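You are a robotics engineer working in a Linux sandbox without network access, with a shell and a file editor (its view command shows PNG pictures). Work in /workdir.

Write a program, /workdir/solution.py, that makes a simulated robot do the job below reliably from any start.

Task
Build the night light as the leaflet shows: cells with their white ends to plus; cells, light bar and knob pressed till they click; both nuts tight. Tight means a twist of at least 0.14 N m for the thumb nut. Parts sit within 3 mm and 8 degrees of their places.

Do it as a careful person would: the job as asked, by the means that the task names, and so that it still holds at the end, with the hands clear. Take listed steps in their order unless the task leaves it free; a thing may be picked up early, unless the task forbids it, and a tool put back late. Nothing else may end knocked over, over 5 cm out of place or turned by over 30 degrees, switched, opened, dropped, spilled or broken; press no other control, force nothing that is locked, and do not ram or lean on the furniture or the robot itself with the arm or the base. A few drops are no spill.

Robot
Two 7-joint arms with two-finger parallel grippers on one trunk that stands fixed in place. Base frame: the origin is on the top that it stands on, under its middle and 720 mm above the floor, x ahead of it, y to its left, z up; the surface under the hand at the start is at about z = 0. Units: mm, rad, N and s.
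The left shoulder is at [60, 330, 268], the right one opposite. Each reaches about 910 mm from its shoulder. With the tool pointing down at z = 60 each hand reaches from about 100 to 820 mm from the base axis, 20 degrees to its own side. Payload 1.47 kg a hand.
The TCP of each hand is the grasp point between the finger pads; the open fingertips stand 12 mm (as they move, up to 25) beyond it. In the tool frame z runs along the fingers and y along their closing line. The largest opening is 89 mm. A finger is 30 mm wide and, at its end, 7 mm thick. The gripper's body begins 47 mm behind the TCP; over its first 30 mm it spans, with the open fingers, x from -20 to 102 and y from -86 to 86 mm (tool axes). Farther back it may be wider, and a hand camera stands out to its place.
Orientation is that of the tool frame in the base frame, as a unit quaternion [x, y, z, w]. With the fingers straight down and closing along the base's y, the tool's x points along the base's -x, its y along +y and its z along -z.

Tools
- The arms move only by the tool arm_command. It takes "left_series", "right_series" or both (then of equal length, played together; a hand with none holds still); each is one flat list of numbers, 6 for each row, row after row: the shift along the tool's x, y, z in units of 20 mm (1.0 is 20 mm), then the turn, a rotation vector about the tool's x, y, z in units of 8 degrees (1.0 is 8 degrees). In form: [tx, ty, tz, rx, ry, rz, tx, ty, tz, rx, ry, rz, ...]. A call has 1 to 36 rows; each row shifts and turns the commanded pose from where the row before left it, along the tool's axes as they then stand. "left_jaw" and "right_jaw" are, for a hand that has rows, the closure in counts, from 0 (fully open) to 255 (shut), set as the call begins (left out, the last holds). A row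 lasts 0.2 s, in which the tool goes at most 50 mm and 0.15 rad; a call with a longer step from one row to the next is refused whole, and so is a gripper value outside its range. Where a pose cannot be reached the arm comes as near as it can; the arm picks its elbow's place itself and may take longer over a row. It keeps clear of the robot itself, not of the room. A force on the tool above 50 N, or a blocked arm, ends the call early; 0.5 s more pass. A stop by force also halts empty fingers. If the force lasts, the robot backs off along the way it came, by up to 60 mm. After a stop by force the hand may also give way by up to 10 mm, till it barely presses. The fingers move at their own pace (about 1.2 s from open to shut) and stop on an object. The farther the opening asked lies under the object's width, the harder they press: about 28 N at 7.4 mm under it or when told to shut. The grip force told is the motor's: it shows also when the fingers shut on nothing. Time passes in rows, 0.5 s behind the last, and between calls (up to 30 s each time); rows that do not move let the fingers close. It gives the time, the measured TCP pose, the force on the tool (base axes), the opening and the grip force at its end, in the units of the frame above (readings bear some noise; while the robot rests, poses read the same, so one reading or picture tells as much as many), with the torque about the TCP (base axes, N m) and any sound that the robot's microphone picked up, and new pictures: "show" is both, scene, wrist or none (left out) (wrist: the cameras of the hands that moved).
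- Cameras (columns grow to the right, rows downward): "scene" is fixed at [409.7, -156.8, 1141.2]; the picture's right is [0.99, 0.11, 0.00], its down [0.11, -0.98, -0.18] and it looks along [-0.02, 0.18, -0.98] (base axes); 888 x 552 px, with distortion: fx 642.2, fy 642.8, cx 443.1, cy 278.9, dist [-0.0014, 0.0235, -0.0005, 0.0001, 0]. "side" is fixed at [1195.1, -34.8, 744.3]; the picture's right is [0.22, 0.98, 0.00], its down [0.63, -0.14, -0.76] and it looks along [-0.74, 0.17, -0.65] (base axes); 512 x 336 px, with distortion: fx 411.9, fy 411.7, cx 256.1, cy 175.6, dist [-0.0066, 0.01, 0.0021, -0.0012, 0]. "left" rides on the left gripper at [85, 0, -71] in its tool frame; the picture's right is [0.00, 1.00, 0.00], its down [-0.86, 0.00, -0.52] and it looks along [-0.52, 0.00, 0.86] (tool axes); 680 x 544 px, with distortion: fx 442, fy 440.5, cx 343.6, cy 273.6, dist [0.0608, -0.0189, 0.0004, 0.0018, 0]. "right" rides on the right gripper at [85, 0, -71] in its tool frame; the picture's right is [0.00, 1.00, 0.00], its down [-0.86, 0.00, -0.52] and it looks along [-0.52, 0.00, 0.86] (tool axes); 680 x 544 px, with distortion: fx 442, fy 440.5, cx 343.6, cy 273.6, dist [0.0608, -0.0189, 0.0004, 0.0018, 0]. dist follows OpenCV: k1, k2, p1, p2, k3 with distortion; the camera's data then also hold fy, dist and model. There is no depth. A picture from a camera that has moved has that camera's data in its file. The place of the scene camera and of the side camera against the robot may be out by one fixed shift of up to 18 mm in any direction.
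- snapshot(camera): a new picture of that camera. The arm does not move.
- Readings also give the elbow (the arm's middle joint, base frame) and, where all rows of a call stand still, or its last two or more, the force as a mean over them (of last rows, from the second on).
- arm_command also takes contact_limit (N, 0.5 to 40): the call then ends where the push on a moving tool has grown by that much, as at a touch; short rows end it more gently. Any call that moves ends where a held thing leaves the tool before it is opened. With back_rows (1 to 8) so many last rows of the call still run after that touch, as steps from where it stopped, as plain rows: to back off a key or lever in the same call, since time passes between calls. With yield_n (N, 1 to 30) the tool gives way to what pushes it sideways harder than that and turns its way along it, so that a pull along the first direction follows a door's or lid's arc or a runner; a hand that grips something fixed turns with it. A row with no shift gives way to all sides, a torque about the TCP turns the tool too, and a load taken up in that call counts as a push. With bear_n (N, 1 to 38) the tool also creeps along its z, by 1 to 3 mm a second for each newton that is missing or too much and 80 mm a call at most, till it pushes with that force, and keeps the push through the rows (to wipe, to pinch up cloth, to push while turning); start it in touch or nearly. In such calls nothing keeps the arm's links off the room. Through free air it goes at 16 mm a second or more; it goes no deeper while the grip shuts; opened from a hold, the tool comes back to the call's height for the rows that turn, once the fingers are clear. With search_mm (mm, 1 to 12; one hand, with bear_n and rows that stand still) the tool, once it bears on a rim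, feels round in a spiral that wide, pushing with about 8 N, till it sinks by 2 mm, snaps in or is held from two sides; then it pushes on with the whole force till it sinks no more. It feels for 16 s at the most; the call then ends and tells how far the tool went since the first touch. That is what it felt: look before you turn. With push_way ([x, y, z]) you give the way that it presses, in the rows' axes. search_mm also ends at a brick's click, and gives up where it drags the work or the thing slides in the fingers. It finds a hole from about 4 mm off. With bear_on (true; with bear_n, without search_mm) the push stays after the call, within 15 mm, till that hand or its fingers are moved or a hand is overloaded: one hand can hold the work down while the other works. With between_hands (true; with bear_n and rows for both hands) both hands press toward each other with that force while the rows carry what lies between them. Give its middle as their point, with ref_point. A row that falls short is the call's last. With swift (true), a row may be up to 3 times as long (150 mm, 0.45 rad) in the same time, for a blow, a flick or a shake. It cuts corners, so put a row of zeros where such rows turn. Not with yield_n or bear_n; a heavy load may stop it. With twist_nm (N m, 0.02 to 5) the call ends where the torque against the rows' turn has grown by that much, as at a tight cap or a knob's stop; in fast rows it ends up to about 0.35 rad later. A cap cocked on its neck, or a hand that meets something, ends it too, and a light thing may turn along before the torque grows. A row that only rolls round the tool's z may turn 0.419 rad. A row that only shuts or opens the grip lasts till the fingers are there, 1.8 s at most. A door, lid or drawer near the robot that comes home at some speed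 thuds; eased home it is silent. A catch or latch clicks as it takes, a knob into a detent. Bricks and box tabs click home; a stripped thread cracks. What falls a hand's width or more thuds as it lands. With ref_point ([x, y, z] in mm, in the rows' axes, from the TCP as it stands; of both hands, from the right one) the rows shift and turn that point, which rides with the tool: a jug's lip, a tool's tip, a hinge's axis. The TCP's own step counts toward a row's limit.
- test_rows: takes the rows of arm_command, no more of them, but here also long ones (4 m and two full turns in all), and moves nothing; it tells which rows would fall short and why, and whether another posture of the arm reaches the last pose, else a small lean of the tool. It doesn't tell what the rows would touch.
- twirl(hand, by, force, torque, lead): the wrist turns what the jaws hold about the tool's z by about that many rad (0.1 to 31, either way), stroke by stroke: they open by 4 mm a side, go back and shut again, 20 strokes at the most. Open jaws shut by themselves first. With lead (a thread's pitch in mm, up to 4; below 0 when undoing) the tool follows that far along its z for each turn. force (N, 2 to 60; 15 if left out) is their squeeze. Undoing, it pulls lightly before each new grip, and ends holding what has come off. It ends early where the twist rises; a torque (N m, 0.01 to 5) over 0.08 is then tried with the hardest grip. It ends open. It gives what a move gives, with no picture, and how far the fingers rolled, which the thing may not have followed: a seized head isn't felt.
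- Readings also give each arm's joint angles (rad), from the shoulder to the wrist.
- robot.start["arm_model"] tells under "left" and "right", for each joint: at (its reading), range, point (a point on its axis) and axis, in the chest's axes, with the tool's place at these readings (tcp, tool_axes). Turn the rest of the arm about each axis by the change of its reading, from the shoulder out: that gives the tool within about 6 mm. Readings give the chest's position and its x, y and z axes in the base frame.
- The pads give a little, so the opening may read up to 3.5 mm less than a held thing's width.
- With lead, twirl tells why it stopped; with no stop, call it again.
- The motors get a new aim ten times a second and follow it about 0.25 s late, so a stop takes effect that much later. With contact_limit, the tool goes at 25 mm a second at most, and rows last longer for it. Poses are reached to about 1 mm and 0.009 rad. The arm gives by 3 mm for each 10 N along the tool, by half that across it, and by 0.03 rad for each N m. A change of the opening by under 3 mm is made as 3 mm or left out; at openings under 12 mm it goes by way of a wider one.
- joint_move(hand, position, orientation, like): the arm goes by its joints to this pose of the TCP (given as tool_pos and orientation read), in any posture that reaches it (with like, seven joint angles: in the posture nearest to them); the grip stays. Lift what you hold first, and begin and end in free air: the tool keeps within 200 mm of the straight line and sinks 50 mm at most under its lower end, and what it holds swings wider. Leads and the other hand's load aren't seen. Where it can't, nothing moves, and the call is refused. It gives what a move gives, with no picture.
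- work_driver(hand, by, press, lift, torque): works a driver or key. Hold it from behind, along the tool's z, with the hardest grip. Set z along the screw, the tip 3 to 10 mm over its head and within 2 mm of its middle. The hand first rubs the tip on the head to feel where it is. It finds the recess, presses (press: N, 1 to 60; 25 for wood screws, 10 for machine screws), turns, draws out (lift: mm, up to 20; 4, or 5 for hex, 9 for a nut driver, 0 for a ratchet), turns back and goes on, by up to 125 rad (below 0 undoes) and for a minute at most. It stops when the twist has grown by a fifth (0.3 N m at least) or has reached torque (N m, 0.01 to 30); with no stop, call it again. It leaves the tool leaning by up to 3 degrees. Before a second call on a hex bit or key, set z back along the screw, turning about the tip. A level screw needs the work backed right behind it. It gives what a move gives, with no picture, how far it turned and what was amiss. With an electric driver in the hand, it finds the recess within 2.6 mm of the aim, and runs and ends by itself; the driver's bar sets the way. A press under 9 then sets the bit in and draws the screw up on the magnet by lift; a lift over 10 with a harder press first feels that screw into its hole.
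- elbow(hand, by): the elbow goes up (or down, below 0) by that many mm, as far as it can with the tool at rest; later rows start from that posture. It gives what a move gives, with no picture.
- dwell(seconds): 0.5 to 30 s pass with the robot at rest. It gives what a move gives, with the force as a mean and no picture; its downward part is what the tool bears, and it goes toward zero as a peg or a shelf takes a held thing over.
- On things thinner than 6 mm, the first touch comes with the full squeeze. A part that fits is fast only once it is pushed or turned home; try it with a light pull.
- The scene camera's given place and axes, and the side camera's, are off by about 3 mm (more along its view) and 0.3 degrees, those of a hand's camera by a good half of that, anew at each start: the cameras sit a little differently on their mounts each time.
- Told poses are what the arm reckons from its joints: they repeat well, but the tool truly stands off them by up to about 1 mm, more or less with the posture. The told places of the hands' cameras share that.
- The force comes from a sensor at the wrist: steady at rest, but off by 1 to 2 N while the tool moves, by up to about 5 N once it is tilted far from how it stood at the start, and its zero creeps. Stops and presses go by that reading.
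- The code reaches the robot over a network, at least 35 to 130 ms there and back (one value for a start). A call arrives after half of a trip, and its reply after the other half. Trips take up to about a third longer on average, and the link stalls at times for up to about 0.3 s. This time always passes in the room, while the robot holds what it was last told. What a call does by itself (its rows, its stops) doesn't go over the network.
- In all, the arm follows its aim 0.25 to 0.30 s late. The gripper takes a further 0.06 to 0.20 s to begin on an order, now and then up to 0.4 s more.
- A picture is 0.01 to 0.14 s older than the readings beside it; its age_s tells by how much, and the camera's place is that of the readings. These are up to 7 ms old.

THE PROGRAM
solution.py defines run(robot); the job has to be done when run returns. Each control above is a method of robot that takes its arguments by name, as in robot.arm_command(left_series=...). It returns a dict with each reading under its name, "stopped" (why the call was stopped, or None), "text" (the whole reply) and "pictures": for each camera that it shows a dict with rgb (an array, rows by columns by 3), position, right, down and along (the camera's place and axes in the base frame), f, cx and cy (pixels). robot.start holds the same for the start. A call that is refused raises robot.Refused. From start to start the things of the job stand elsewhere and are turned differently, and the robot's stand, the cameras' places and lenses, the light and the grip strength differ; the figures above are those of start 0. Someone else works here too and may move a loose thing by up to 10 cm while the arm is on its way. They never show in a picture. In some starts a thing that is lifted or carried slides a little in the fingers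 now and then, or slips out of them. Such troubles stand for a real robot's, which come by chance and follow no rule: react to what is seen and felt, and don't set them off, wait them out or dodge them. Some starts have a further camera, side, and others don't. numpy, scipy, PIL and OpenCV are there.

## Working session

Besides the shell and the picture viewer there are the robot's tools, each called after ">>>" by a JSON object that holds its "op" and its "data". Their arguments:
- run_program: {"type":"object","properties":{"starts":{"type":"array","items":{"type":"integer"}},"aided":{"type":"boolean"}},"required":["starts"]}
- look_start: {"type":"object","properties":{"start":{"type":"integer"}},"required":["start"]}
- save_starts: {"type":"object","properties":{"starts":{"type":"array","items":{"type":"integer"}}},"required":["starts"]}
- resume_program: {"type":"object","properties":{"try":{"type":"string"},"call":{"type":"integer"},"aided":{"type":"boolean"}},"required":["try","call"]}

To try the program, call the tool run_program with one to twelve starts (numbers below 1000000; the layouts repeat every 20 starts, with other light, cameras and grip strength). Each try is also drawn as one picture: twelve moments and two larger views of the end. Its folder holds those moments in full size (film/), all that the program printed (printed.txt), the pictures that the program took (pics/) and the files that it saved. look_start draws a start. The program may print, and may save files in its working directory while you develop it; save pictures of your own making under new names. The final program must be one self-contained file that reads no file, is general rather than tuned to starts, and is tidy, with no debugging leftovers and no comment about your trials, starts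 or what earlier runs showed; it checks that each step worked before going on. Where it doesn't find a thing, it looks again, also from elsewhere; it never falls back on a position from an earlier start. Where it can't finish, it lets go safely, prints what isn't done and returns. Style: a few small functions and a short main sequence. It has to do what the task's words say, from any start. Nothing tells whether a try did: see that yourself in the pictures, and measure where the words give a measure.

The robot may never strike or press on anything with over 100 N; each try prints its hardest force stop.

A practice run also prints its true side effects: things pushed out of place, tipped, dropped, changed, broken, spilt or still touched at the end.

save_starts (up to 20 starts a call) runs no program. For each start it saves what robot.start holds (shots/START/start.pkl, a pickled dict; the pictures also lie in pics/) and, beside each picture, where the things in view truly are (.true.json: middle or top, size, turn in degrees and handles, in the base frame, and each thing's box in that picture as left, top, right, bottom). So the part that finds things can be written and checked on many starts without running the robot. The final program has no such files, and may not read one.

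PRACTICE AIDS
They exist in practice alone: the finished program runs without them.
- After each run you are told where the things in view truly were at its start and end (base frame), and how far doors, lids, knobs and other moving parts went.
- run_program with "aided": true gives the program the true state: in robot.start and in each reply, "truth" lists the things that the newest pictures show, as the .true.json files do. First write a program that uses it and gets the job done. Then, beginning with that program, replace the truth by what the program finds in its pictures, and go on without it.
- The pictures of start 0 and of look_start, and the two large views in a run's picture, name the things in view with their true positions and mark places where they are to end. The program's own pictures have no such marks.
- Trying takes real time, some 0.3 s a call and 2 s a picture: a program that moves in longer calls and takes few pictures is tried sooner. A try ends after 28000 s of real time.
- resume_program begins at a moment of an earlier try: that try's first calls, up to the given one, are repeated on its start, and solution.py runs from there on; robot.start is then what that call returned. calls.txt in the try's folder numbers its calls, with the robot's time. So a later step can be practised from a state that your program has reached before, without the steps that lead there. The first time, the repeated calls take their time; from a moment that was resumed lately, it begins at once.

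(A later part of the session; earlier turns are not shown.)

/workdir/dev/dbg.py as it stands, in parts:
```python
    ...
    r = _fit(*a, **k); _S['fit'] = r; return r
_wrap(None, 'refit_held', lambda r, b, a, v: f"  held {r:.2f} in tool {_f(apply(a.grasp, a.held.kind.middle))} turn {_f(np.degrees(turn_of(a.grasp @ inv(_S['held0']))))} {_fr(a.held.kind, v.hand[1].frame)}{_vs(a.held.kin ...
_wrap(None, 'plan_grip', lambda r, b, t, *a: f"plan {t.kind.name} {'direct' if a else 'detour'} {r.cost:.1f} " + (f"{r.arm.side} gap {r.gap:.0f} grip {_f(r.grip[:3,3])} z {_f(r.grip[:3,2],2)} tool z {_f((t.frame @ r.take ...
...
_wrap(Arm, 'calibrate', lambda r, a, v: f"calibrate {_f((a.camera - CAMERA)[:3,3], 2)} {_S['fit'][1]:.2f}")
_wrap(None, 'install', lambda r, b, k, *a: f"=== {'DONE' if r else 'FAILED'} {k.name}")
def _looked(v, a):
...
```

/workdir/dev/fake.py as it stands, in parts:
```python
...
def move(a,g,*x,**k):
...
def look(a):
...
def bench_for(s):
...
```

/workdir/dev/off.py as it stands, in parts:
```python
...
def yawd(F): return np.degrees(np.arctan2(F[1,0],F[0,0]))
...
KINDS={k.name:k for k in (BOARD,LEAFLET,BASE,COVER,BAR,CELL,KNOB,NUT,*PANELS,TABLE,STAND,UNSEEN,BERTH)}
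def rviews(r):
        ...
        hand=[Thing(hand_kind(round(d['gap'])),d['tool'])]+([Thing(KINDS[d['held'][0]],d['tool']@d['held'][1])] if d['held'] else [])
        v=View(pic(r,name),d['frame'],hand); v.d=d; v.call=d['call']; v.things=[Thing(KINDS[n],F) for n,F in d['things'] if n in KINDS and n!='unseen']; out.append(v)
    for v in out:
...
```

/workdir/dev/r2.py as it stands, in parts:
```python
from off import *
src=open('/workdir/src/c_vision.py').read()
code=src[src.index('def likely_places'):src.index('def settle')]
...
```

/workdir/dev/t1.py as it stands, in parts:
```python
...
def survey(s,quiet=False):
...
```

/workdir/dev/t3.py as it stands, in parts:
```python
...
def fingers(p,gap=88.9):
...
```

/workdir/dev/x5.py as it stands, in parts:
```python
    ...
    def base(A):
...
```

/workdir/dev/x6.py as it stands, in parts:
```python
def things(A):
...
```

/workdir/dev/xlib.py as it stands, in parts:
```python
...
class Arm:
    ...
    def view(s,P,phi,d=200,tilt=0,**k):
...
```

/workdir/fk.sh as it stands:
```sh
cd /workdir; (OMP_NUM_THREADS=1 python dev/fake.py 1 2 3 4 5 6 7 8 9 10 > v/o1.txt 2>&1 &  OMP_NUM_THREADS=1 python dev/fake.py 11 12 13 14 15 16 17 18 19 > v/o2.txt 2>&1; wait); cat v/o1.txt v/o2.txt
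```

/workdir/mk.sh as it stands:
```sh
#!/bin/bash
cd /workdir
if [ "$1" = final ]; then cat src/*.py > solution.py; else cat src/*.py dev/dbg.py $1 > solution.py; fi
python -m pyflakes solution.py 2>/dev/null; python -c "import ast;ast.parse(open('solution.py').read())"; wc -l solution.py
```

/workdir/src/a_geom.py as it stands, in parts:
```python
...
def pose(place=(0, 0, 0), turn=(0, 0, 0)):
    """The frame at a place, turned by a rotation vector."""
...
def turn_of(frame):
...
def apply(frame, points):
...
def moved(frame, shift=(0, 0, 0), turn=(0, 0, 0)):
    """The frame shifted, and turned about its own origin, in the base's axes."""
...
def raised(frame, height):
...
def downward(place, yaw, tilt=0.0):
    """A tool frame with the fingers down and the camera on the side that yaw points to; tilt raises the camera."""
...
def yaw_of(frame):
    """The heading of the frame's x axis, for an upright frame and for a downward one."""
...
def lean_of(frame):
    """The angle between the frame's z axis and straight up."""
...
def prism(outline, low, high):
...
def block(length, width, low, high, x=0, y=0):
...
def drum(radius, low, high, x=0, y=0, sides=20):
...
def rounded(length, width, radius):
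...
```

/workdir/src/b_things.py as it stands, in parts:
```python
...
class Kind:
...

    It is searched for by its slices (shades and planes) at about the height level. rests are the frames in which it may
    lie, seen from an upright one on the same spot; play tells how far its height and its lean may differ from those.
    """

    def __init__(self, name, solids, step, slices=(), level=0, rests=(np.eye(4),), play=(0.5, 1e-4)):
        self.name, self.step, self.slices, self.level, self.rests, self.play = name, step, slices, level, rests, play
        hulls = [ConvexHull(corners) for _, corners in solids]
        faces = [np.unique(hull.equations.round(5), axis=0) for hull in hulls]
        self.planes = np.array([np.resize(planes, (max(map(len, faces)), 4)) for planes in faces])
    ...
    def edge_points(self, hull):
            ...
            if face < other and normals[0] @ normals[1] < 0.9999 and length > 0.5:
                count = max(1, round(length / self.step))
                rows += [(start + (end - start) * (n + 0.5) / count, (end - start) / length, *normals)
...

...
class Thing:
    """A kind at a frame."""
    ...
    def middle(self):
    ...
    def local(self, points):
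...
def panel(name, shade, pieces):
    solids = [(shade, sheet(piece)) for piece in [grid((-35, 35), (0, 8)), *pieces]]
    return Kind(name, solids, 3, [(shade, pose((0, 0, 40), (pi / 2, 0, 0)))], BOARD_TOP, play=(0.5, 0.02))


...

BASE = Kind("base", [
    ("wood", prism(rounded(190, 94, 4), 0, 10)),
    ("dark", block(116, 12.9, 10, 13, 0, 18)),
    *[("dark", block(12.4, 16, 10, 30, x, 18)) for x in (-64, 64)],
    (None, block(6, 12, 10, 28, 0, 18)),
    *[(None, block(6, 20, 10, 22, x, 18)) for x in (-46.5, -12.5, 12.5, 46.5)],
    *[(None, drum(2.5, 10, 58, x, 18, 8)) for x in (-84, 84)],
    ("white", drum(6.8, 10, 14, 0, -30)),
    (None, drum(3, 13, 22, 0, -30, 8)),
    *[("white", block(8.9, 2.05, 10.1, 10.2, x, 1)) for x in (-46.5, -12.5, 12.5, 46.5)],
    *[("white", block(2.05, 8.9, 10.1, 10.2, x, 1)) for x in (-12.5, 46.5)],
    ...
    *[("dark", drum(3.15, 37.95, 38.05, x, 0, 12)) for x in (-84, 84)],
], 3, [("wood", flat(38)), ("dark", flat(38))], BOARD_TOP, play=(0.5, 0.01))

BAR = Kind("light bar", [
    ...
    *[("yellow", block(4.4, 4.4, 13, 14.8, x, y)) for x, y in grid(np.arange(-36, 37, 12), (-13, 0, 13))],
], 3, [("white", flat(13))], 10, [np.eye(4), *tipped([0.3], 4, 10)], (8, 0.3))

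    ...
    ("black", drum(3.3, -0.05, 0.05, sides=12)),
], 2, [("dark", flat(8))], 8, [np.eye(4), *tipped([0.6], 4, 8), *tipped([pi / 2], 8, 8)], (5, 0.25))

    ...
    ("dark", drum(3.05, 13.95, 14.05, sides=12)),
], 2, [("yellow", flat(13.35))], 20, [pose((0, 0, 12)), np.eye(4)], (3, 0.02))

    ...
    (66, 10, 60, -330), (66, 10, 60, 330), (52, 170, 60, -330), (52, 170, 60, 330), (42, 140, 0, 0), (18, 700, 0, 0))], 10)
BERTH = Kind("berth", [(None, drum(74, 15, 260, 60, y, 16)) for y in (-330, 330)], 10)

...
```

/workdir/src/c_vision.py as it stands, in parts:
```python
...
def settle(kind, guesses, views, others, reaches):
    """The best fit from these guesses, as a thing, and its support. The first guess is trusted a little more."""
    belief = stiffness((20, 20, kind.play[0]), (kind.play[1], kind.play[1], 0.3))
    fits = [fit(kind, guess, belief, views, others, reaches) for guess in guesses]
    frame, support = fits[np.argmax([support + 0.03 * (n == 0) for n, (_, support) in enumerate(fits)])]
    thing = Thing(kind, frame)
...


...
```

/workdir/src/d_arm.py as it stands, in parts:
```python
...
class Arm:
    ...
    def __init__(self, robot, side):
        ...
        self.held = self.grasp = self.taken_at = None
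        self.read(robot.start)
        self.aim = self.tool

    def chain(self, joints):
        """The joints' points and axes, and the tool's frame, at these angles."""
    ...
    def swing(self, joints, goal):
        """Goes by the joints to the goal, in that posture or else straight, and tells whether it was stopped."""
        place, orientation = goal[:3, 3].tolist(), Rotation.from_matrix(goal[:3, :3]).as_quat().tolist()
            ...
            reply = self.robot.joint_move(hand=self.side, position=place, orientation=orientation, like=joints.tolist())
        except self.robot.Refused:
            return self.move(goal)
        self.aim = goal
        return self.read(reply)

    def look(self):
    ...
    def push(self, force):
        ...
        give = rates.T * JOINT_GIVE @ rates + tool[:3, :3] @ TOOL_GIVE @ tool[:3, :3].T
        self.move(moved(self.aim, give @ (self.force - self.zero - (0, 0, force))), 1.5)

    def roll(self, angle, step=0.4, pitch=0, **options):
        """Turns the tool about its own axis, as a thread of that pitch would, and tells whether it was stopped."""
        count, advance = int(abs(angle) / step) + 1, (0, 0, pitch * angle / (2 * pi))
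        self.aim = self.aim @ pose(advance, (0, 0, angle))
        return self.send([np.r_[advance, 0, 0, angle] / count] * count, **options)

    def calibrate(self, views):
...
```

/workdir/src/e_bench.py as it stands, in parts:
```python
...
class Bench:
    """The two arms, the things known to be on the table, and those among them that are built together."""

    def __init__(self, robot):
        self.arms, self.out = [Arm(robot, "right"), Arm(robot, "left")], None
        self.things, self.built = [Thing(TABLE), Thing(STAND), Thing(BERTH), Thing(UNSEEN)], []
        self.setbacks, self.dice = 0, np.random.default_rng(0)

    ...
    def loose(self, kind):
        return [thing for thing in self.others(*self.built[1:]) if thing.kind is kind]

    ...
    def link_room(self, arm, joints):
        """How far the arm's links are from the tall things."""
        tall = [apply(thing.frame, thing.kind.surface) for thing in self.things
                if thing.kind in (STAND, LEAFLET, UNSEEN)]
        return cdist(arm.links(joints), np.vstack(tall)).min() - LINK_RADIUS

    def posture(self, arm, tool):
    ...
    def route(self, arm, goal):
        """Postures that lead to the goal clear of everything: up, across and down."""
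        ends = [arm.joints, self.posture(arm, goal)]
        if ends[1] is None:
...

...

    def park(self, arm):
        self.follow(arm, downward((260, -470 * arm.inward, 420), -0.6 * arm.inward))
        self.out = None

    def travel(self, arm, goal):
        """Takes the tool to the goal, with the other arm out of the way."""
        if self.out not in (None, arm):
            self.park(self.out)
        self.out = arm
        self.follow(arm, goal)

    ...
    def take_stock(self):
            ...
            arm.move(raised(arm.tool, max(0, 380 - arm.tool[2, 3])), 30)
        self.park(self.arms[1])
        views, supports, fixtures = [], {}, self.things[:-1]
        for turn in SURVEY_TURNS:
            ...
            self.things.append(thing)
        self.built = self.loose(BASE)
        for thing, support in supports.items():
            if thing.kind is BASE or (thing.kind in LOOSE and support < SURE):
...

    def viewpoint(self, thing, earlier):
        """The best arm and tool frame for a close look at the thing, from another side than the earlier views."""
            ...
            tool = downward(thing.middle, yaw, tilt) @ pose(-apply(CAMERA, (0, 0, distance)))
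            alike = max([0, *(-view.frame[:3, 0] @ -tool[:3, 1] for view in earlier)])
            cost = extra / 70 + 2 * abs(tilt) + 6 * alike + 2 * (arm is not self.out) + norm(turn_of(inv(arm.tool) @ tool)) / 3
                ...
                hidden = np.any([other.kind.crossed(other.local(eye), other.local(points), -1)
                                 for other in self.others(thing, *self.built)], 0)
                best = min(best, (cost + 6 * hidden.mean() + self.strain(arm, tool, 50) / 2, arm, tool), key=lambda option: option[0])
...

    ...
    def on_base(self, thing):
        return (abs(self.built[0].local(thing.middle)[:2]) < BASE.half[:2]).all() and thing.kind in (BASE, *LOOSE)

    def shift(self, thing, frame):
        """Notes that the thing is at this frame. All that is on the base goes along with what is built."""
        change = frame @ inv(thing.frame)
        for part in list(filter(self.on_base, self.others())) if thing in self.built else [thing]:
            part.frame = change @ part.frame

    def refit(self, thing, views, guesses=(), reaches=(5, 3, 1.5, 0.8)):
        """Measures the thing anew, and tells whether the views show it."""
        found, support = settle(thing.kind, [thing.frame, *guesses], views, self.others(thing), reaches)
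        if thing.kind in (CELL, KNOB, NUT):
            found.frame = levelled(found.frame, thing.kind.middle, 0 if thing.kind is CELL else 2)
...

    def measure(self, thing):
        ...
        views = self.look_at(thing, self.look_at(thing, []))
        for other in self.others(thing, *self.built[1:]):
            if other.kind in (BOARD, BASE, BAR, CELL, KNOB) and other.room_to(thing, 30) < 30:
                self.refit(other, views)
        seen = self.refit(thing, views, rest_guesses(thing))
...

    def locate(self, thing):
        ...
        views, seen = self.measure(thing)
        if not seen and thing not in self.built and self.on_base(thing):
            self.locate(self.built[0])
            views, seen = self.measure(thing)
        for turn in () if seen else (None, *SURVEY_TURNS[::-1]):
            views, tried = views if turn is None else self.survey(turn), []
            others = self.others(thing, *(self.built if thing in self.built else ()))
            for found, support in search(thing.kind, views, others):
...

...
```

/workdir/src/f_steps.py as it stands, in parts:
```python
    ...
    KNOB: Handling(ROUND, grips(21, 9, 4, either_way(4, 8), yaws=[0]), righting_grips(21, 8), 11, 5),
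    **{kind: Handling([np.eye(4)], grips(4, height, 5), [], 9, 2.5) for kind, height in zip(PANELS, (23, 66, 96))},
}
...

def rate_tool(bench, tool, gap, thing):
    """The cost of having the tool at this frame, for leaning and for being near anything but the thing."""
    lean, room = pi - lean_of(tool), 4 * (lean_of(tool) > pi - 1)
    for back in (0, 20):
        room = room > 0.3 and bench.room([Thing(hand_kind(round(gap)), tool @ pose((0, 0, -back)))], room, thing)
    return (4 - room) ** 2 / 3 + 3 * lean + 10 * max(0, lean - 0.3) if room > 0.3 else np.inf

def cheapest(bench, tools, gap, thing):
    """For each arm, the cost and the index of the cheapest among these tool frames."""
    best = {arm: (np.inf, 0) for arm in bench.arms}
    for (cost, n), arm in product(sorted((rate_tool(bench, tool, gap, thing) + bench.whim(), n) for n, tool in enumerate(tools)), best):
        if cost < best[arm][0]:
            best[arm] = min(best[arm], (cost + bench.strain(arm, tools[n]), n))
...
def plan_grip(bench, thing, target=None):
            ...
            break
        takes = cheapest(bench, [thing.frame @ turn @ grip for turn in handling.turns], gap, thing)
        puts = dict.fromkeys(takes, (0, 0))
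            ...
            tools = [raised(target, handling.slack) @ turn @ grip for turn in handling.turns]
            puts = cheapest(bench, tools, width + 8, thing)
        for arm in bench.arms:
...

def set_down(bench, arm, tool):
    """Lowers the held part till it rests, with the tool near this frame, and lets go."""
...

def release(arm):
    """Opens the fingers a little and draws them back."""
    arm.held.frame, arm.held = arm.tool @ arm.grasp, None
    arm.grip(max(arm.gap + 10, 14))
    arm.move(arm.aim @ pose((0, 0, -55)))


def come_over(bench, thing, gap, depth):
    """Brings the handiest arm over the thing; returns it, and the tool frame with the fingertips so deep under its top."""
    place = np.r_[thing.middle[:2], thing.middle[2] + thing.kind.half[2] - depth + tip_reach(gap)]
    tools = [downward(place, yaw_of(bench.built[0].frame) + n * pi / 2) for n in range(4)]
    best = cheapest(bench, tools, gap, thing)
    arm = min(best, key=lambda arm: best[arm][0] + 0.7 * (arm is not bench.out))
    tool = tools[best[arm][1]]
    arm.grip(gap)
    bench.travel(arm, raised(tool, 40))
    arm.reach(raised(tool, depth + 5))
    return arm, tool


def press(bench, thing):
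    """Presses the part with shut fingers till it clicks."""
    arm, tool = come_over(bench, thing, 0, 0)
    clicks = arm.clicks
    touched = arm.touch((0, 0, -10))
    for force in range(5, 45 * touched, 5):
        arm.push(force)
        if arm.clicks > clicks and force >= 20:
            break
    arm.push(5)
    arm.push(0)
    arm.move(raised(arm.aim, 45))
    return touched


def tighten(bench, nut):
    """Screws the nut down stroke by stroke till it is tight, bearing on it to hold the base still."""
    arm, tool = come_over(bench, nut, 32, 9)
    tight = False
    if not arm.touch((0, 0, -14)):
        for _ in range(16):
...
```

View /workdir/v/a.png

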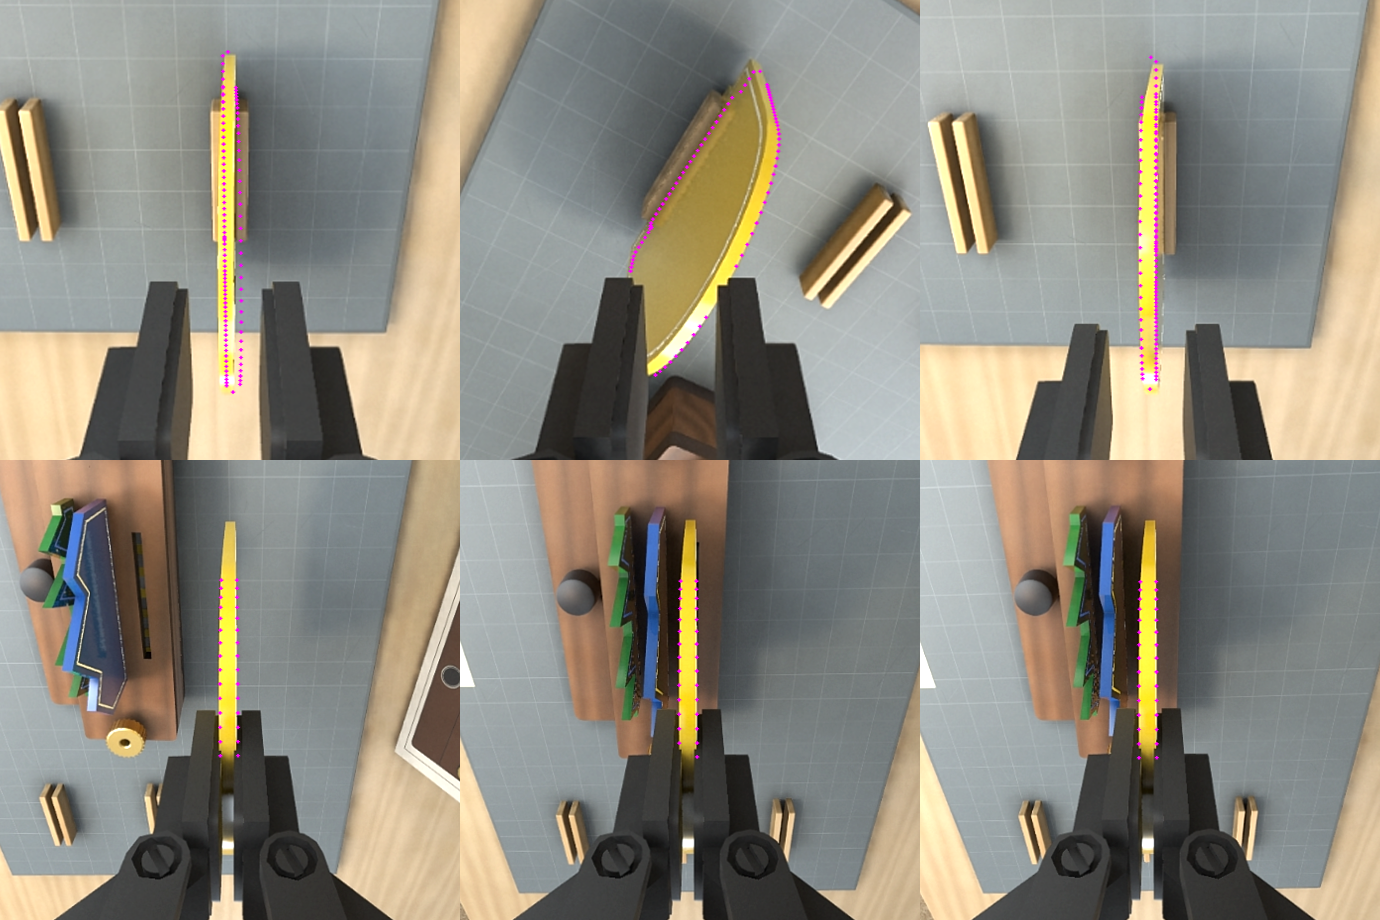

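```bash
cd /workdir && python - <<'E'
import re
def sub(f, a, b, n=1):
    s=open('src/'+f).read(); assert a in s, (f,a); open('src/'+f,'w').write(s.replace(a,b) if n==0 else s.replace(a,b,n))
f='b_things.py'
sub(f,'''    It is searched for by its slices (shades and planes) at about the height level. rests are the frames in which it may
    lie, seen from an upright one on the same spot; play tells how far its height and its lean may differ from those.
    """

    def __init__(self, name, solids, step, slices=(), level=0, rests=(np.eye(4),), play=(0.5, 1e-4)):
        self.name, self.step, self.slices, self.level, self.rests, self.play = name, step, slices, level, rests, play
''','''    It is searched for by its slices (shades and planes) at about the height level. rests are the frames in which it may
    lie, seen from an upright one on the same spot; play tells how far its height, roll and pitch may differ from those.
    """

    def __init__(self, name, solids, step, slices=(), level=0, rests=(np.eye(4),), play=(0.5, 1e-4, 1e-4), least=1):
        self.name, self.solids, self.step, self.least = name, solids, step, least
        self.slices, self.level, self.rests, self.play = slices, level, rests, play
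''')
sub(f,"count = max(1, round(length / self.step))","count = max(self.least, round(length / self.step))")
sub(f,"BOARD_TOP, play=(0.5, 0.02))","BOARD_TOP, play=(0.5, 0.02, 0.002), least=4)")
sub(f,'''    ("wood", prism(rounded(190, 94, 4), 0, 10)),
    ("dark", block(116, 12.9, 10, 13, 0, 18)),
    *[("dark", block(12.4, 16, 10, 30, x, 18)) for x in (-64, 64)],
    (None, block(6, 12, 10, 28, 0, 18)),
    *[(None, block(6, 20, 10, 22, x, 18)) for x in (-46.5, -12.5, 12.5, 46.5)],
    *[(None, drum(2.5, 10, 58, x, 18, 8)) for x in (-84, 84)],
    ("white", drum(6.8, 10, 14, 0, -30)),
    (None, drum(3, 13, 22, 0, -30, 8)),
''','''    *PLATE,
    ("dark", block(116, 12.9, 10, 13, 0, 18)),
    *[("dark", block(12.4, 16, 10, 30, x, 18)) for x in (-64, 64)],
    (None, block(6, 12, 10, 28, 0, 18)),
    *[(None, block(6, 20, 10, 22, x, 18)) for x in (-46.5, -12.5, 12.5, 46.5)],
''')
sub(f,'''BASE = Kind("base", [''','''PLATE = [
    ("wood", prism(rounded(190, 94, 4), 0, 10)),
    *[(None, drum(2.5, 10, 58, x, 18, 8)) for x in (-84, 84)],
    ("white", drum(6.8, 10, 14, 0, -30)),
    (None, drum(3, 13, 22, 0, -30, 8)),
]

BASE = Kind("base", [''')
sub(f,'''BOARD_TOP, play=(0.5, 0.01))
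''','''BOARD_TOP, play=(0.5, 0.01, 0.01))

COVERED_BASE = Kind("base", PLATE + [(shade, corners + (0, 18, 10)) for shade, corners in COVER.solids], 3,
                    [("wood", flat(10)), ("wood", flat(48)), ("dark", flat(48))], BOARD_TOP, BOTH_WAYS)
''')
sub(f,"(8, 0.3))","(8, 0.3, 0.3))",0); sub(f,"(5, 0.25))","(5, 0.25, 0.25))"); sub(f,"(3, 0.02))","(3, 0.02, 0.02))")
sub(f,'''drum(74, 15, 260, 60, y, 16)''','''drum(74, 15, 330, 60, y, 16)''')

f='c_vision.py'
sub(f,'''    belief = stiffness((20, 20, kind.play[0]), (kind.play[1], kind.play[1], 0.3))
    fits = [fit(kind, guess, belief, views, others, reaches) for guess in guesses]
''','''    belief = stiffness((20, 20, kind.play[0]), (*kind.play[1:], 0.3), pose(turn=(0, 0, yaw_of(guesses[0]))))
    fits = [fit(kind, guesses[0], belief, views, others, reaches[-2:])]
    fits += [fit(kind, guess, belief, views, others, reaches) for guess in guesses]
''')
sub(f,"0.03 * (n == 0)","0.03 * (n < 2)")

f='d_arm.py'
sub(f,'''        """Goes by the joints to the goal, in that posture or else straight, and tells whether it was stopped."""''',
'''        """Goes by the joints to the goal in that posture, or else straight if it is near. Tells whether it was stopped."""''')
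sub(f,'''        except self.robot.Refused:
            return self.move(goal)
''','''        except self.robot.Refused:
            if abs(joints - self.joints).max() > 0.6:
                raise Trouble("the arm found no way")
            return self.move(goal)
''')
sub(f,'''        self.move(moved(self.aim, give @ (self.force - self.zero - (0, 0, force))), 1.5)

    def roll(self, angle, step=0.4, pitch=0, **options):
        """Turns the tool about its own axis, as a thread of that pitch would, and tells whether it was stopped."""
        count, advance = int(abs(angle) / step) + 1, (0, 0, pitch * angle / (2 * pi))
        self.aim = self.aim @ pose(advance, (0, 0, angle))
        return self.send([np.r_[advance, 0, 0, angle] / count] * count, **options)
''','''        self.move(moved(self.aim, give @ np.clip(self.force - self.zero - (0, 0, force), -10, 40)), 1.5)

    def roll(self, angle, step=0.4, **options):
        """Turns the tool about its own axis, and tells whether it was stopped."""
        count, self.aim = int(abs(angle) / step) + 1, self.aim @ pose(turn=(0, 0, angle))
        return self.send([(0, 0, 0, 0, 0, angle / count)] * count, **options)
''')
sub(f,'''        self.read(robot.start)
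        self.aim = self.tool
''','''        self.read(robot.start)
        self.aim, self.parking = self.tool, downward((260, -470 * self.inward, 420), -0.6 * self.inward)
        self.parked_joints = self.solve(self.parking, self.rough_joints(self.parking, 1.2))
''')

f='e_bench.py'
sub(f,'''        """How far the arm's links are from the tall things."""
        tall = [apply(thing.frame, thing.kind.surface) for thing in self.things
                if thing.kind in (STAND, LEAFLET, UNSEEN)]
        return cdist(arm.links(joints), np.vstack(tall)).min() - LINK_RADIUS
''','''        """How far the arm's links are from the tall things and from the other arm, when that is parked."""
        tall = [apply(thing.frame, thing.kind.surface) for thing in self.things if thing.kind in (STAND, LEAFLET, UNSEEN)]
        links, parked = arm.links(joints), self.arms[arm is self.arms[0]].parked_links
        return min(cdist(links, np.vstack(tall)).min(), cdist(links, parked).min() - LINK_RADIUS) - LINK_RADIUS
''')
sub('d_arm.py','''self.rough_joints(self.parking, 1.2))
''','''self.rough_joints(self.parking, 1.2))
        self.parked_links = self.links(self.parked_joints)
''')
sub(f,'''        ends = [arm.joints, self.posture(arm, goal)]''','''        ends = [arm.joints, arm.parked_joints if goal is arm.parking else self.posture(arm, goal)]''')
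sub(f,'''    def park(self, arm):
        self.follow(arm, downward((260, -470 * arm.inward, 420), -0.6 * arm.inward))
        self.out = None
''','''    def park(self):
        if self.out:
            self.follow(self.out, self.out.parking)
        self.out = None
''')
sub(f,'''        if self.out not in (None, arm):
            self.park(self.out)
''','''        if self.out is not arm:
            self.park()
''')
sub(f,'''        self.park(self.arms[1])
''','')
sub(f,'''        self.arms, self.out = [Arm(robot, "right"), Arm(robot, "left")], None
        self.things, self.built = [Thing(TABLE), Thing(STAND), Thing(BERTH), Thing(UNSEEN)], []
''','''        self.arms = [Arm(robot, "right"), Arm(robot, "left")]
        self.things, self.built = [Thing(TABLE), Thing(STAND), Thing(BERTH), Thing(UNSEEN)], []
        self.out, self.board, self.base = self.arms[1], None, None
''')
sub(f,'''    """The two arms, the things known to be on the table, and those among them that are built together."""''',
'''    """The two arms, the things known to be on the table, and the parts among them that are built onto the base."""''')
sub(f,"self.others(*self.built[1:]) if thing.kind is kind","self.others(*self.built) if thing.kind is kind")
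sub(f,"        self.built = self.loose(BASE)\n","        self.base = self.loose(BASE)[0]\n")
sub(f,"alike = max([0, *(-view.frame[:3, 0] @ -tool[:3, 1] for view in earlier)])","alike = max([0, *(abs(view.frame[:3, 0] @ tool[:3, 1] + 0.1) for view in earlier)])")
sub(f,"for other in self.others(thing, *self.built)], 0)","for other in self.others(thing, self.base, *self.built)], 0)")
sub(f,'''        return (abs(self.built[0].local(thing.middle)[:2]) < BASE.half[:2]).all() and thing.kind in (BASE, *LOOSE)
''','''        return (abs(self.base.local(thing.middle)[:2]) < BASE.half[:2]).all() and thing.kind in LOOSE
''')
sub(f,'''        """Notes that the thing is at this frame. All that is on the base goes along with what is built."""
        change = frame @ inv(thing.frame)
        for part in list(filter(self.on_base, self.others())) if thing in self.built else [thing]:
''','''        """Notes that the thing is at this frame. All that is on the base goes along with it."""
        change = frame @ inv(thing.frame)
        for part in [thing, *filter(self.on_base, self.others() if thing is self.base else ())]:
''')
sub(f,'''        found, support = settle(thing.kind, [thing.frame, *guesses], views, self.others(thing), reaches)
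''','''        if thing in (self.board, self.base):
            self.shift(thing, pose((*thing.frame[:2, 3], thing.kind.level), (0, 0, yaw_of(thing.frame))))
        found, support = settle(thing.kind, [thing.frame, *guesses], views, self.others(thing), reaches)
''')
sub(f,'''        for other in self.others(thing, *self.built[1:]):
            if other.kind in (BOARD, BASE, BAR, CELL, KNOB) and other.room_to(thing, 30) < 30:
''','''        for other in self.others(thing, *self.built):
            if other.kind in (BOARD, self.base.kind, BAR, CELL, KNOB) and other.room_to(thing, 30) < 30:
''')
sub(f,'''        if not seen and thing not in self.built and self.on_base(thing):
            self.locate(self.built[0])
''','''        if not seen and self.on_base(thing):
            self.locate(self.base)
''')
sub(f,"others = self.others(thing, *(self.built if thing in self.built else ()))","others = self.others(thing, *(self.built if thing is self.base else ()))")
sub(f,'''    def viewpoint(self''','''    def build_in(self, thing):
        """Notes that the part is in its place. With the cover on, the base hides what is under it."""
        self.built.append(thing)
        if thing.kind is COVER:
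            self.things, self.built, self.base.kind = self.others(*self.built), [], COVERED_BASE

    def viewpoint(self''')

f='f_steps.py'
sub(f,"grips(4, height, 5), [], 9, 2.5)","grips(4, height, 5), [], 13, 6)")
sub(f,'''def rate_tool(bench, tool, gap, thing):
    """The cost of having the tool at this frame, for leaning and for being near anything but the thing."""
    lean, room = pi - lean_of(tool), 4 * (lean_of(tool) > pi - 1)
    for back in (0, 20):
''','''def rate_tool(bench, tool, gaps, thing):
    """The cost of closing the fingers with the tool at this frame, for leaning and for being near other things."""
    lean, room = pi - lean_of(tool), 4 * (lean_of(tool) > pi - 1)
    for gap, back in zip((*gaps, gaps[0]), (0, 0, 20)):
''')
sub(f,'''def cheapest(bench, tools, gap, thing):''','''def cheapest(bench, tools, gaps, thing):''')
sub(f,'''    for (cost, n), arm in product(sorted((rate_tool(bench, tool, gap, thing) + bench.whim(), n) for n, tool in enumerate(tools)), best):
''','''    rated = [(rate_tool(bench, tool, gaps, thing) + bench.whim(), n) for n, tool in enumerate(tools)]
    for (cost, n), arm in product(sorted(rated), best):
''')
sub(f,"for turn in handling.turns], gap, thing)","for turn in handling.turns], (gap, width), thing)")
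sub(f,"cheapest(bench, tools, width + 8, thing)","cheapest(bench, tools, (width + 8, width), thing)")
s=open('src/'+f).read()
s=s[:s.index('def set_down(')]+'''def release(arm):
    """Opens the fingers a little and draws them back."""
    arm.held.frame, arm.held = arm.tool @ arm.grasp, None
    arm.grip(max(arm.gap + 10, 14))
    arm.move(arm.aim @ pose((0, 0, -55)))


def set_down(bench, arm, tool):
    """Lowers the held part till it rests, with the tool near this frame, and lets go."""
    bench.travel(arm, raised(tool, 35))
    arm.reach(raised(tool, 18))
    arm.touch((0, 0, -22))
    release(arm)


def refit_held(arm, view):
    """Measures how the part sits in the fingers."""
    kind, tool = arm.held.kind, view.hand[0].frame
    shifts, turns = ((0.7, 0.4, 3), (0.005, 0.003, 0.004)) if kind in PANELS else ((3, 0.4, 2), (0.005, 0.03, 0.004))
    belief, held = stiffness(shifts, np.add(turns, (0.1 * (kind is BAR), 0, 0)), tool), view.hand.pop()
    frame, support = fit(kind, held.frame, belief, [view], [], (4, 2.5, 1.5, 0.8))
    view.hand.append(Thing(kind, frame))
    arm.grasp = inv(tool) @ frame
    return support


def put(bench, arm, anchor, seat):
    """Lowers the held part into its seat, which is given in the anchor's frame, and leaves it gripped."""
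    handling = HANDLING[arm.held.kind]

    def goal(height):
        return raised(anchor.frame @ seat @ inv(arm.grasp), height)

    def aside():
        options = [goal(handling.entry + 30) @ pose((0, side, 0)) for side in (-45, 45)]
        return max(options, key=lambda tool: (bench.posture(arm, tool) is not None, bench.room(arm.hand(tool), 20),
                                              anchor.local(tool[:3, 3])[1]))

    bench.travel(arm, aside())
    views = [arm.look()]
    refit_held(arm, views[0])
    if not bench.refit(anchor, views, reaches=(8, 5, 3, 1.5, 0.8)):
        raise Trouble(f"the {anchor.kind.name} is not where it was")
    for offset in [(0, 0), (1, 0), (-1, 0), (0, 1), (0, -1), (2, 0), (-2, 0)]:
        bench.travel(arm, goal(handling.entry + 14))
        views = [views[0], arm.look()]
        refit_held(arm, views[1])
        bench.refit(anchor, views, reaches=(3, 1.5, 0.8))
        arm.reach(goal(handling.entry + 5) @ pose((*offset, 0)))
        for _ in range(3):
            arm.touch((0, 0, (goal(-3) - arm.tool)[2, 3]))
            if (arm.tool - goal(0))[2, 3] < handling.slack:
                return
            arm.push(4)
        arm.move(raised(arm.aim, handling.entry + 8), 4)
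    raise Trouble(f"the {arm.held.kind.name} does not go in")


def come_over(bench, thing, gaps, height):
    """Brings the handiest arm over the thing; returns it, and the tool frame with the fingertips at that height."""
    place = (*thing.middle[:2], height + tip_reach(gaps[1]))
    tools = [downward(place, yaw_of(bench.base.frame) + n * pi / 2) for n in range(4)]
    best = cheapest(bench, tools, gaps, thing)
    arm = min(best, key=lambda arm: best[arm][0] + 0.7 * (arm is not bench.out))
    above = raised(tools[best[arm][1]], thing.middle[2] + thing.kind.half[2] - height + 5)
    arm.grip(gaps[0])
    bench.travel(arm, raised(above, 30))
    arm.reach(above)
    return arm, tools[best[arm][1]]


def press(bench, thing):
    """Presses the part with shut fingers till it clicks."""
    arm, _ = come_over(bench, thing, (0, 0), thing.middle[2] + thing.kind.half[2])
    clicks = arm.clicks
    touched = arm.touch((0, 0, -10))
    for force in range(5, 45 * touched, 5):
        arm.push(force)
        if arm.clicks > clicks and force >= 20:
            break
    arm.push(5)
    arm.push(0)
    arm.move(raised(arm.aim, 45))
    return touched


def turn_nut(arm):
    """One stroke on a gripped nut, bearing on it to hold the base still. Tells whether the nut is tight."""
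    arm.push(10)
    tight = arm.roll(4, 0.12, twist_nm=0.06)
    if tight:
        for force in (10, 18, 22):
            arm.push(force)
        tight = arm.roll(0.8, 0.02, twist_nm=0.2)
    arm.push(0)
    return tight


def tighten(bench, nut):
    """Screws the nut down stroke by stroke, and tells whether it came tight."""
    arm, tool = come_over(bench, nut, (32, 22), bench.base.frame[2, 3] + 54)
    tight, strokes = False, 0 if arm.touch((0, 0, (tool - arm.tool)[2, 3])) else 16
    while strokes and not tight:
        arm.roll(-2 - arm.inward * arm.joints[6])
        arm.reach(moved(arm.aim, (tool - arm.aim)[:3, 3]))
        arm.grip(0)
        strokes = (strokes - 1) * (abs(arm.gap - 21.5) < 2)
        tight = strokes and turn_nut(arm)
        arm.grip(32)
    arm.move(raised(arm.tool, 45))
    return tight


# --------------------------------------------------------------------------------------------------------------- job

STEPS = [
    (CELL, (29.5, 18, 14.1)), (CELL, (-29.5, 18, 14.1)), (BAR, (0, 18, 23)), (COVER, (0, 18, 10)),
    (NUT, (-84, 18, 48)), (NUT, (84, 18, 48)), (KNOB, (0, -30, 13)),
    *[(kind, (0, y, 40)) for kind, y in zip(PANELS, (3, 18, 33))],
]
FASTEN = {CELL: press, BAR: press, KNOB: press, NUT: tighten}


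def height_in_seat(thing, target):
    """How far the part stands above its seat; infinite where it is not in the seat's mouth, or the wrong way round."""
    miss = thing.middle - apply(target, thing.kind.middle)
    askew = min(norm(turn_of(inv(target @ turn) @ thing.frame)) for turn in HANDLING[thing.kind].turns)
    return miss[2] if norm(miss[:2]) < 2.8 and askew < 0.25 and -3 < miss[2] < HANDLING[thing.kind].slack else np.inf


def move_aside(bench, thing):
    """Takes the part to a free spot, or first the loose part that keeps the fingers from it."""
    neighbours = [other for kind in (CELL, BAR, KNOB) for other in bench.loose(kind) if other.room_to(thing, 25) < 25]
    for part in sorted({thing, *neighbours}, key=lambda part: (part is not thing, part.room_to(thing, 25))):
        plan = plan_grip(bench, part)
        if plan.arm:
            pick(bench, part, plan)
            return set_down(bench, plan.arm, free_spot(bench, plan.arm))
    raise Trouble(f"no grip was found for the {thing.kind.name}")


def bring(bench, thing, seat):
    """Puts the part in its seat; where it is awkward to grip as that needs, it is only moved aside."""
    plan = plan_grip(bench, thing, bench.base.frame @ seat)
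    if not plan.arm or (plan.cost > 5 and plan.cost > plan_grip(bench, thing).cost + 5):
        return move_aside(bench, thing)
    pick(bench, thing, plan)
    put(bench, plan.arm, bench.base, seat @ plan.put_turn)
    plan.arm.grasp = plan.arm.grasp @ inv(plan.put_turn)
    release(plan.arm)


def let_go(bench):
    """Puts a part that is still in the fingers back where it was taken, or failing that down where it is."""
    arm = bench.out
    try:
        if arm and arm.held and arm.held.kind in PANELS:
            put(bench, arm, bench.board, inv(bench.board.frame) @ arm.held.frame)
            release(arm)
        elif arm and arm.held:
            set_down(bench, arm, arm.taken_at)
    except Trouble:
        if arm.held:
            arm.touch((0, 0, -arm.tool[2, 3]))
            release(arm)


def install(bench, kind, seat):
    """Brings a part of this kind to its seat and fastens it, till a look shows it there."""
    thing, fastened, bench.setbacks = max(bench.loose(kind), key=lambda thing: thing.middle[2]), False, 0
    for attempt in range(14):
        try:
            if attempt and fastened is None:
                bench.locate(bench.base)
            bench.locate(thing)
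            height = height_in_seat(thing, bench.base.frame @ seat)
            if height < 2.5 and (fastened or kind not in FASTEN):
                return bench.build_in(thing)
            if height < np.inf and kind in FASTEN:
                fastened = FASTEN[kind](bench, thing)
            else:
                fastened = False
                bring(bench, thing, seat)
        except Trouble as trouble:
            print(trouble)
            let_go(bench)
            fastened, bench.setbacks = None, bench.setbacks + 1
            if bench.setbacks > 5:
                break
    raise Trouble(f"the {kind.name} could not be put in its place")


def run(robot):
    bench, to_do = Bench(robot), list(STEPS)
    try:
        bench.take_stock()
        for kind, place in STEPS:
            install(bench, kind, pose(place))
            to_do.pop(0)
    except (Trouble, robot.Refused) as trouble:
        print(f"{trouble}; not done:", ", ".join(kind.name for kind, _ in to_do))
        let_go(bench)
    try:
        bench.park()
    except Trouble as trouble:
        print(trouble)
'''
open('src/'+f,'w').write(s)
s=open('dev/dbg.py').read()
s=s.replace("lambda r, b, a, v: f\"  held","lambda r, a, v: f\"  held").replace("""f"=== {'DONE' if r else 'FAILED'} {k.name}")""","""f"=== DONE {k.name}")""")
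open('dev/dbg.py','w').write(s)
s=open('dev/off.py').read()
s=s.replace("v.things=[Thing(KINDS[n],F) for n,F in d['things'] if n in KINDS and n!='unseen']","v.things=[Thing(COVERED_BASE if n=='base' and not any(m in ('cell','light bar') for m,_ in d['things']) else KINDS[n],F) for n,F in d['things'] if n in KINDS and n!='unseen']")
open('dev/off.py','w').write(s)
E
./mk.sh; cat dev/fake.py
```

```text
1331 solution.py
"""kinematic dry run of the planner on true layouts"""
from off import *
import pickle
KN={'board':BOARD,'leaflet':LEAFLET,'light base':BASE,'cover':COVER,'bar':BAR,'cell':CELL,'knob':KNOB,'nut':NUT,**{k.name:k for k in PANELS}}
def true_things(s):
    out=[]
    for t in truths(s):
        k=[v for n,v in KN.items() if n in t['name']][0]; yaw=np.radians(t['yaw']); F=pose(turn=(0,0,yaw))
        if k is BAR and t['tilt']>20: F=F@pose(turn=(np.radians(t['tilt']),0,0))
        if k is KNOB and t['tilt']>20: F=F@pose(turn=(np.radians(t['tilt']),0,0))
        out.append(Thing(k,moved(F,t['centre']-apply(F,k.middle))))
    return out
class Rb:
    def __init__(s,n): s.start=pickle.load(open(f'/workdir/shots/{n%20}/start.pkl','rb'))
def swing(a,q,g): a.joints=q; a.tool=a.aim=g; N[0]+=1
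def move(a,g,*x,**k):
    q=a.solve(g,a.joints)
    if q is not None: a.joints=q
    a.tool=a.aim=g
N=[0]; Arm.swing=swing; Arm.move=move
def look(a):
    class V: frame=a.tool@CAMERA
    return V
Arm.look=look; Arm.calibrate=lambda a,v:None
def bench_for(s):
    b=Bench(Rb(s))
    for a in b.arms: a.move(raised(a.tool,380-a.tool[2,3]))
    b.park(b.arms[1]); b.survey(); b.things.pop(); b.things+=true_things(s); b.built=b.loose(BASE); b.board=(b.loose(BOARD) or [0])[0]; return b
if __name__=='__main__':
  for s in map(int,sys.argv[1:]):
    b=bench_for(s); out=[]; t0=time.time()
    if not b.built: continue
    b.look_at(b.built[0],b.look_at(b.built[0],[]))
    for kind,ak,place in STEPS:
        try:
            anchor=next(t for t in b.built if t.kind is ak); th=max(b.loose(kind),key=lambda t:t.middle[2]); b.look_at(th,b.look_at(th,[]))
            if kind in (KNOB,NUT): th.frame=levelled(th.frame,kind.middle,2)
            for _ in range(2):
                plan,det=plan_grip(b,th,anchor.frame@pose(place)),plan_grip(b,th); direct=plan.cost<det.cost+5
                if not direct: plan=det
                if not plan.arm: raise Trouble('no grip')
                arm=plan.arm; T=th.frame@plan.take_turn@plan.grip
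                arm.gap=plan.gap; b.travel(arm,T@pose((0,0,-45))); arm.gap=plan.width; arm.held=th; arm.grasp=inv(plan.grip); b.things.remove(th); arm.move(raised(T,50))
                out.append(f"{kind.name[:3]}{'' if direct else '>'}:{arm.side[0]}{plan.cost:.0f}"+(f"({plan.gap:.0f}/{plan.grip[0,3]:.0f}/{180-np.degrees(lean_of(T)):.0f})" if plan.cost>2.5 else ''))
                if direct: break
                G=free_spot(b,arm); b.travel(arm,raised(G,35)); F=G@arm.grasp; out.append(f'[lean {np.degrees(lean_of(F)):.0f}]'); arm.held=None; arm.move(G@pose((0,0,-55)))
                th=Thing(kind,pose((*apply(F,kind.middle)[:2],10),(0,0,np.arctan2(F[1,0],F[0,0])))); b.things.append(th)
            G=anchor.frame@pose(place)@plan.put_turn@plan.grip
            b.travel(arm,raised(G,HANDLING[kind].entry+12)); arm.held=None; arm.move(raised(G,60))
        except Trouble as e: out.append(f'{kind.name[:3]}:**{e}**'); b.things.remove(th) if th in b.things else 0
        for a in b.arms: a.held=None
        th=Thing(kind,anchor.frame@pose(place)); b.things.append(th); b.built.append(th)
    print(s,' '.join(out),f'{time.time()-t0:.0f}s',N[0],flush=True); N[0]=0
```

```bash
cd /workdir && python - <<'E'
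def sub(f, a, b, n=1):
    s=open(f).read(); assert a in s, (f,a); open(f,'w').write(s.replace(a,b))
f='src/f_steps.py'
sub(f,'''    neighbours = [other for kind in (CELL, BAR, KNOB) for other in bench.loose(kind) if other.room_to(thing, 25) < 25]
    for part in sorted({thing, *neighbours}, key=lambda part: (part is not thing, part.room_to(thing, 25))):
''','''    near = [part for kind in (CELL, BAR, KNOB, NUT, COVER) for part in bench.loose(kind) if part.room_to(thing, 25) < 25]
    for part in sorted(near, key=lambda part: (part is not thing, part.room_to(thing, 25))):
''')
sub(f,"if not plan.arm or (plan.cost > 5 and plan.cost > plan_grip(bench, thing).cost + 5):","if not plan.arm or (thing.kind not in PANELS and plan.cost > 5 and plan.cost > plan_grip(bench, thing).cost + 5):")
f='dev/fake.py'
sub(f,"b.park(b.arms[1]); b.survey()","b.survey()")
sub(f,"b.built=b.loose(BASE);","b.base=(b.loose(BASE) or [None])[0];")
sub(f,"if not b.built: continue","if not b.base: continue")
sub(f,"b.look_at(b.built[0],b.look_at(b.built[0],[]))","b.look_at(b.base,b.look_at(b.base,[]))")
sub(f,"for kind,ak,place in STEPS","for kind,place in STEPS")
sub(f,"anchor=next(t for t in b.built if t.kind is ak)","anchor=b.base")
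sub(f,"b.things.append(th); b.built.append(th)","b.things.append(th); b.build_in(th)")
sub(f,"entry+12","entry+14")
E
./mk.sh; time bash fk.sh
```

```text
1331 solution.py
1 cel:r6(27/-12/0) cel:r1 lig:r0 cov:r1 thu:r0 thu:l1 kno:l0 for:l1 mou:l1 sun:l0 15s 81
2 cel:l1 cel:l3(27/6/0) lig:l1 cov:l1 thu:l0 thu:l0 kno:l9(34/8/33) for:l1 mou:l1 sun:l1 19s 73
3 cel:l1 cel:l1 lig:l3(49/30/0) cov:l1 thu:l0 thu:l0 kno:l1 for:l2 mou:l1 sun:l1 14s 71
4 cel:l5(27/5/17) cel:l11(21/-12/9) lig:l7(49/-27/8) cov:l1 thu:l0 thu:l0 kno:l0 for:l0 mou:l1 sun:l1 16s 78
5 cel:l1 cel:r0 lig:r8(49/27/8) cov:r0 thu:r0 thu:r0 kno>:r6(34/-23/21) [lean 20] kno:r0 for:l0 mou:l0 sun:l0 19s 86
6 cel>:r2 [lean 0] cel:r1 cel>:r1 [lean 0] cel:r1 lig:r0 cov:r0 thu:r0 thu:l1 kno:l3(34/8/0) for:l1 mou:l1 sun:l1 15s 90
7 cel:l1 cel:r1 lig:r9(49/-27/9) cov:r0 thu:r0 thu:r0 kno:r0 for:l0 mou:l0 sun:l0 21s 76
8 cel:**no grip** cel:l1 lig:l2 cov:l0 thu:l0 thu:l0 kno>:l12(34/-23/13) [lean 54] kno:l0 for:l1 mou:l1 sun:**no grip** 22s 71
9 cel:r4(27/0/0) cel:r3(21/6/0) lig:r8(49/27/8) cov:r0 thu:r0 thu:r0 kno:r1 for:l0 mou:l0 sun:l0 21s 80
10 cel:l1 cel>:r4(21/-18/0) [lean 0] cel:r1 lig:r2 cov:r1 thu:r1 thu:r0 kno:r1 for:l2 mou:l0 sun:l0 25s 86
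11 cel:r2 cel>:r1 [lean 0] cel:r1 lig:r4(49/30/0) cov:r0 thu:r0 thu:l1 kno:l1 for:l1 mou:l1 sun:l0 19s 88
12 cel:**no grip** cel:r2 lig:l6(49/27/9) cov:l0 thu:l0 thu:l0 kno:l0 for:l1 mou:l1 sun:**no grip** 23s 74
13 cel>:l1 [lean 0] cel:l1 cel:**no clear way was found** lig:r5(49/0/11) cov:r0 thu:l1 thu:l0 kno:l2 for:l1 mou:l1 sun:l1 32s 79
14 cel:**no clear way was found** cel:**no clear way was found** lig:l8(49/27/8) cov:l1 thu:l0 thu:l0 kno>:l16(34/-23/25) [lean 66] kno:l0 for:l1 mou:l1 sun:l1 14s 65
15 cel:l3(27/6/9) cel:r1 lig>:l11(49/-47/13) [lean 11] lig:l0 cov:l1 thu:l0 thu:l0 kno:r13(28/-8/39) for:l1 mou:l1 sun:l1 17s 101
16 cel:l2 cel:l1 lig:l2 cov:l1 thu:l0 thu:l0 kno:l1 for:l2 mou:l0 sun:l0 12s 71
17 cel>:l1 [lean 0] cel:l1 cel:l3(27/6/0) lig:r5(49/0/11) cov:r1 thu:l1 thu:l0 kno:l1 for:l2 mou:l1 sun:l1 32s 86
18 cel>:r1 [lean 0] cel:r1 cel:r1 lig:l9(49/27/9) cov:l0 thu:l0 thu:l0 kno:r8(34/8/0) for:l1 mou:l1 sun:l0 32s 100
19 cel:l1 cel:r0 lig:r0 cov:r0 thu:r0 thu:l1 kno:r2 for:l1 mou:l1 sun:l1 24s 92
real	3m29.812s
user	6m39.192s
sys	0m0.175s
```

```bash
cd /workdir && cat > dev/f2.py <<'E'
from fake import *
for s in (8,12):
    b=bench_for(s)
    print(s,'board',b.board.frame[:3,3],yawd(b.board.frame),[ (t.kind.name,t.middle.round()) for t in b.things if t.kind in (CELL,LEAFLET,PANELS[2],BAR)])
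    for a in b.arms: print(a.side,a.parked_joints.round(2),b.link_room(a,a.parked_joints).round())
    th=b.loose(PANELS[2])[0]
    for c,w,g in HANDLING[th.kind].grips:
        for T in (th.frame@g, b.base.frame@pose((0,33,46))@g):
            print(rate_tool(b,T,(17,4),th),[b.strain(a,T) for a in b.arms])
    th=max(b.loose(CELL),key=lambda t:t.middle[2])
    for c,w,g in HANDLING[CELL].grips[:1]:
        T=th.frame@g
        for gap in (27,14):
            print([(o.kind.name,round(Thing(hand_kind(gap),T).room_to(o,10),1)) for o in b.others(th) if Thing(hand_kind(gap),T).room_to(o,10)<10],[b.strain(a,T) for a in b.arms])
E
python dev/f2.py
```

```text
8 board [490.  100.    0.5] 90.0 [('sun panel', array([408., 305.,  68.])), ('cell', array([ 527., -157.,   17.])), ('cell', array([ 352., -101.,   17.])), ('light bar', array([644., 115.,  17.])), ('leaflet', array([171.,   5., 133.])), ('sun panel', array([409., 305.,  68.])), ('cell', array([ 527., -158.,   17.]))]
right [ 0.59 -0.98 -0.51  2.05 -0.45  1.97  0.7 ] 45.0
left [ 0.59 -0.98 -0.51  2.05 -0.45  1.97  0.7 ] 45.0
inf [inf, np.float64(0.3453462652912373)]
0.0 [np.float64(0.15635563152018878), np.float64(0.4128761793502346)]
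inf [inf, np.float64(0.28295356997903726)]
0.0 [np.float64(0.4719728415358212), np.float64(0.21542351269576548)]
[('board', np.float64(-5.4)), ('cell', np.float64(6.1))] [np.float64(0.31647067313306276), np.float64(3.0280230402835002)]
[('board', np.float64(-5.4)), ('cell', np.float64(-0.4))] [np.float64(0.31647067313306276), np.float64(3.0280230402835002)]
12 board [490.  100.    0.5] 90.0 [('sun panel', array([408., 305.,  68.])), ('cell', array([ 473., -215.,    7.])), ('cell', array([ 691., -139.,    7.])), ('light bar', array([653., 120.,  12.])), ('leaflet', array([204.,  47., 133.])), ('sun panel', array([409., 305.,  68.])), ('cell', array([ 472., -215.,    7.]))]
right [ 0.59 -0.98 -0.51  2.05 -0.45  1.97  0.7 ] 45.0
left [ 0.59 -0.98 -0.51  2.05 -0.45  1.97  0.7 ] 45.0
inf [inf, np.float64(0.32848650731683315)]
0.0 [np.float64(0.15629593101547917), np.float64(0.4129930144307254)]
inf [inf, np.float64(0.29983627743188795)]
0.0 [np.float64(0.47199589818081583), np.float64(0.2153312896887316)]
[('table', np.float64(3.5)), ('board', np.float64(-4.9)), ('cell', np.float64(6.4))] [inf, np.float64(2.3333749381729714)]
[('table', np.float64(3.3)), ('board', np.float64(-3.5)), ('cell', np.float64(-0.1))] [inf, np.float64(2.3333749381729714)]
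```

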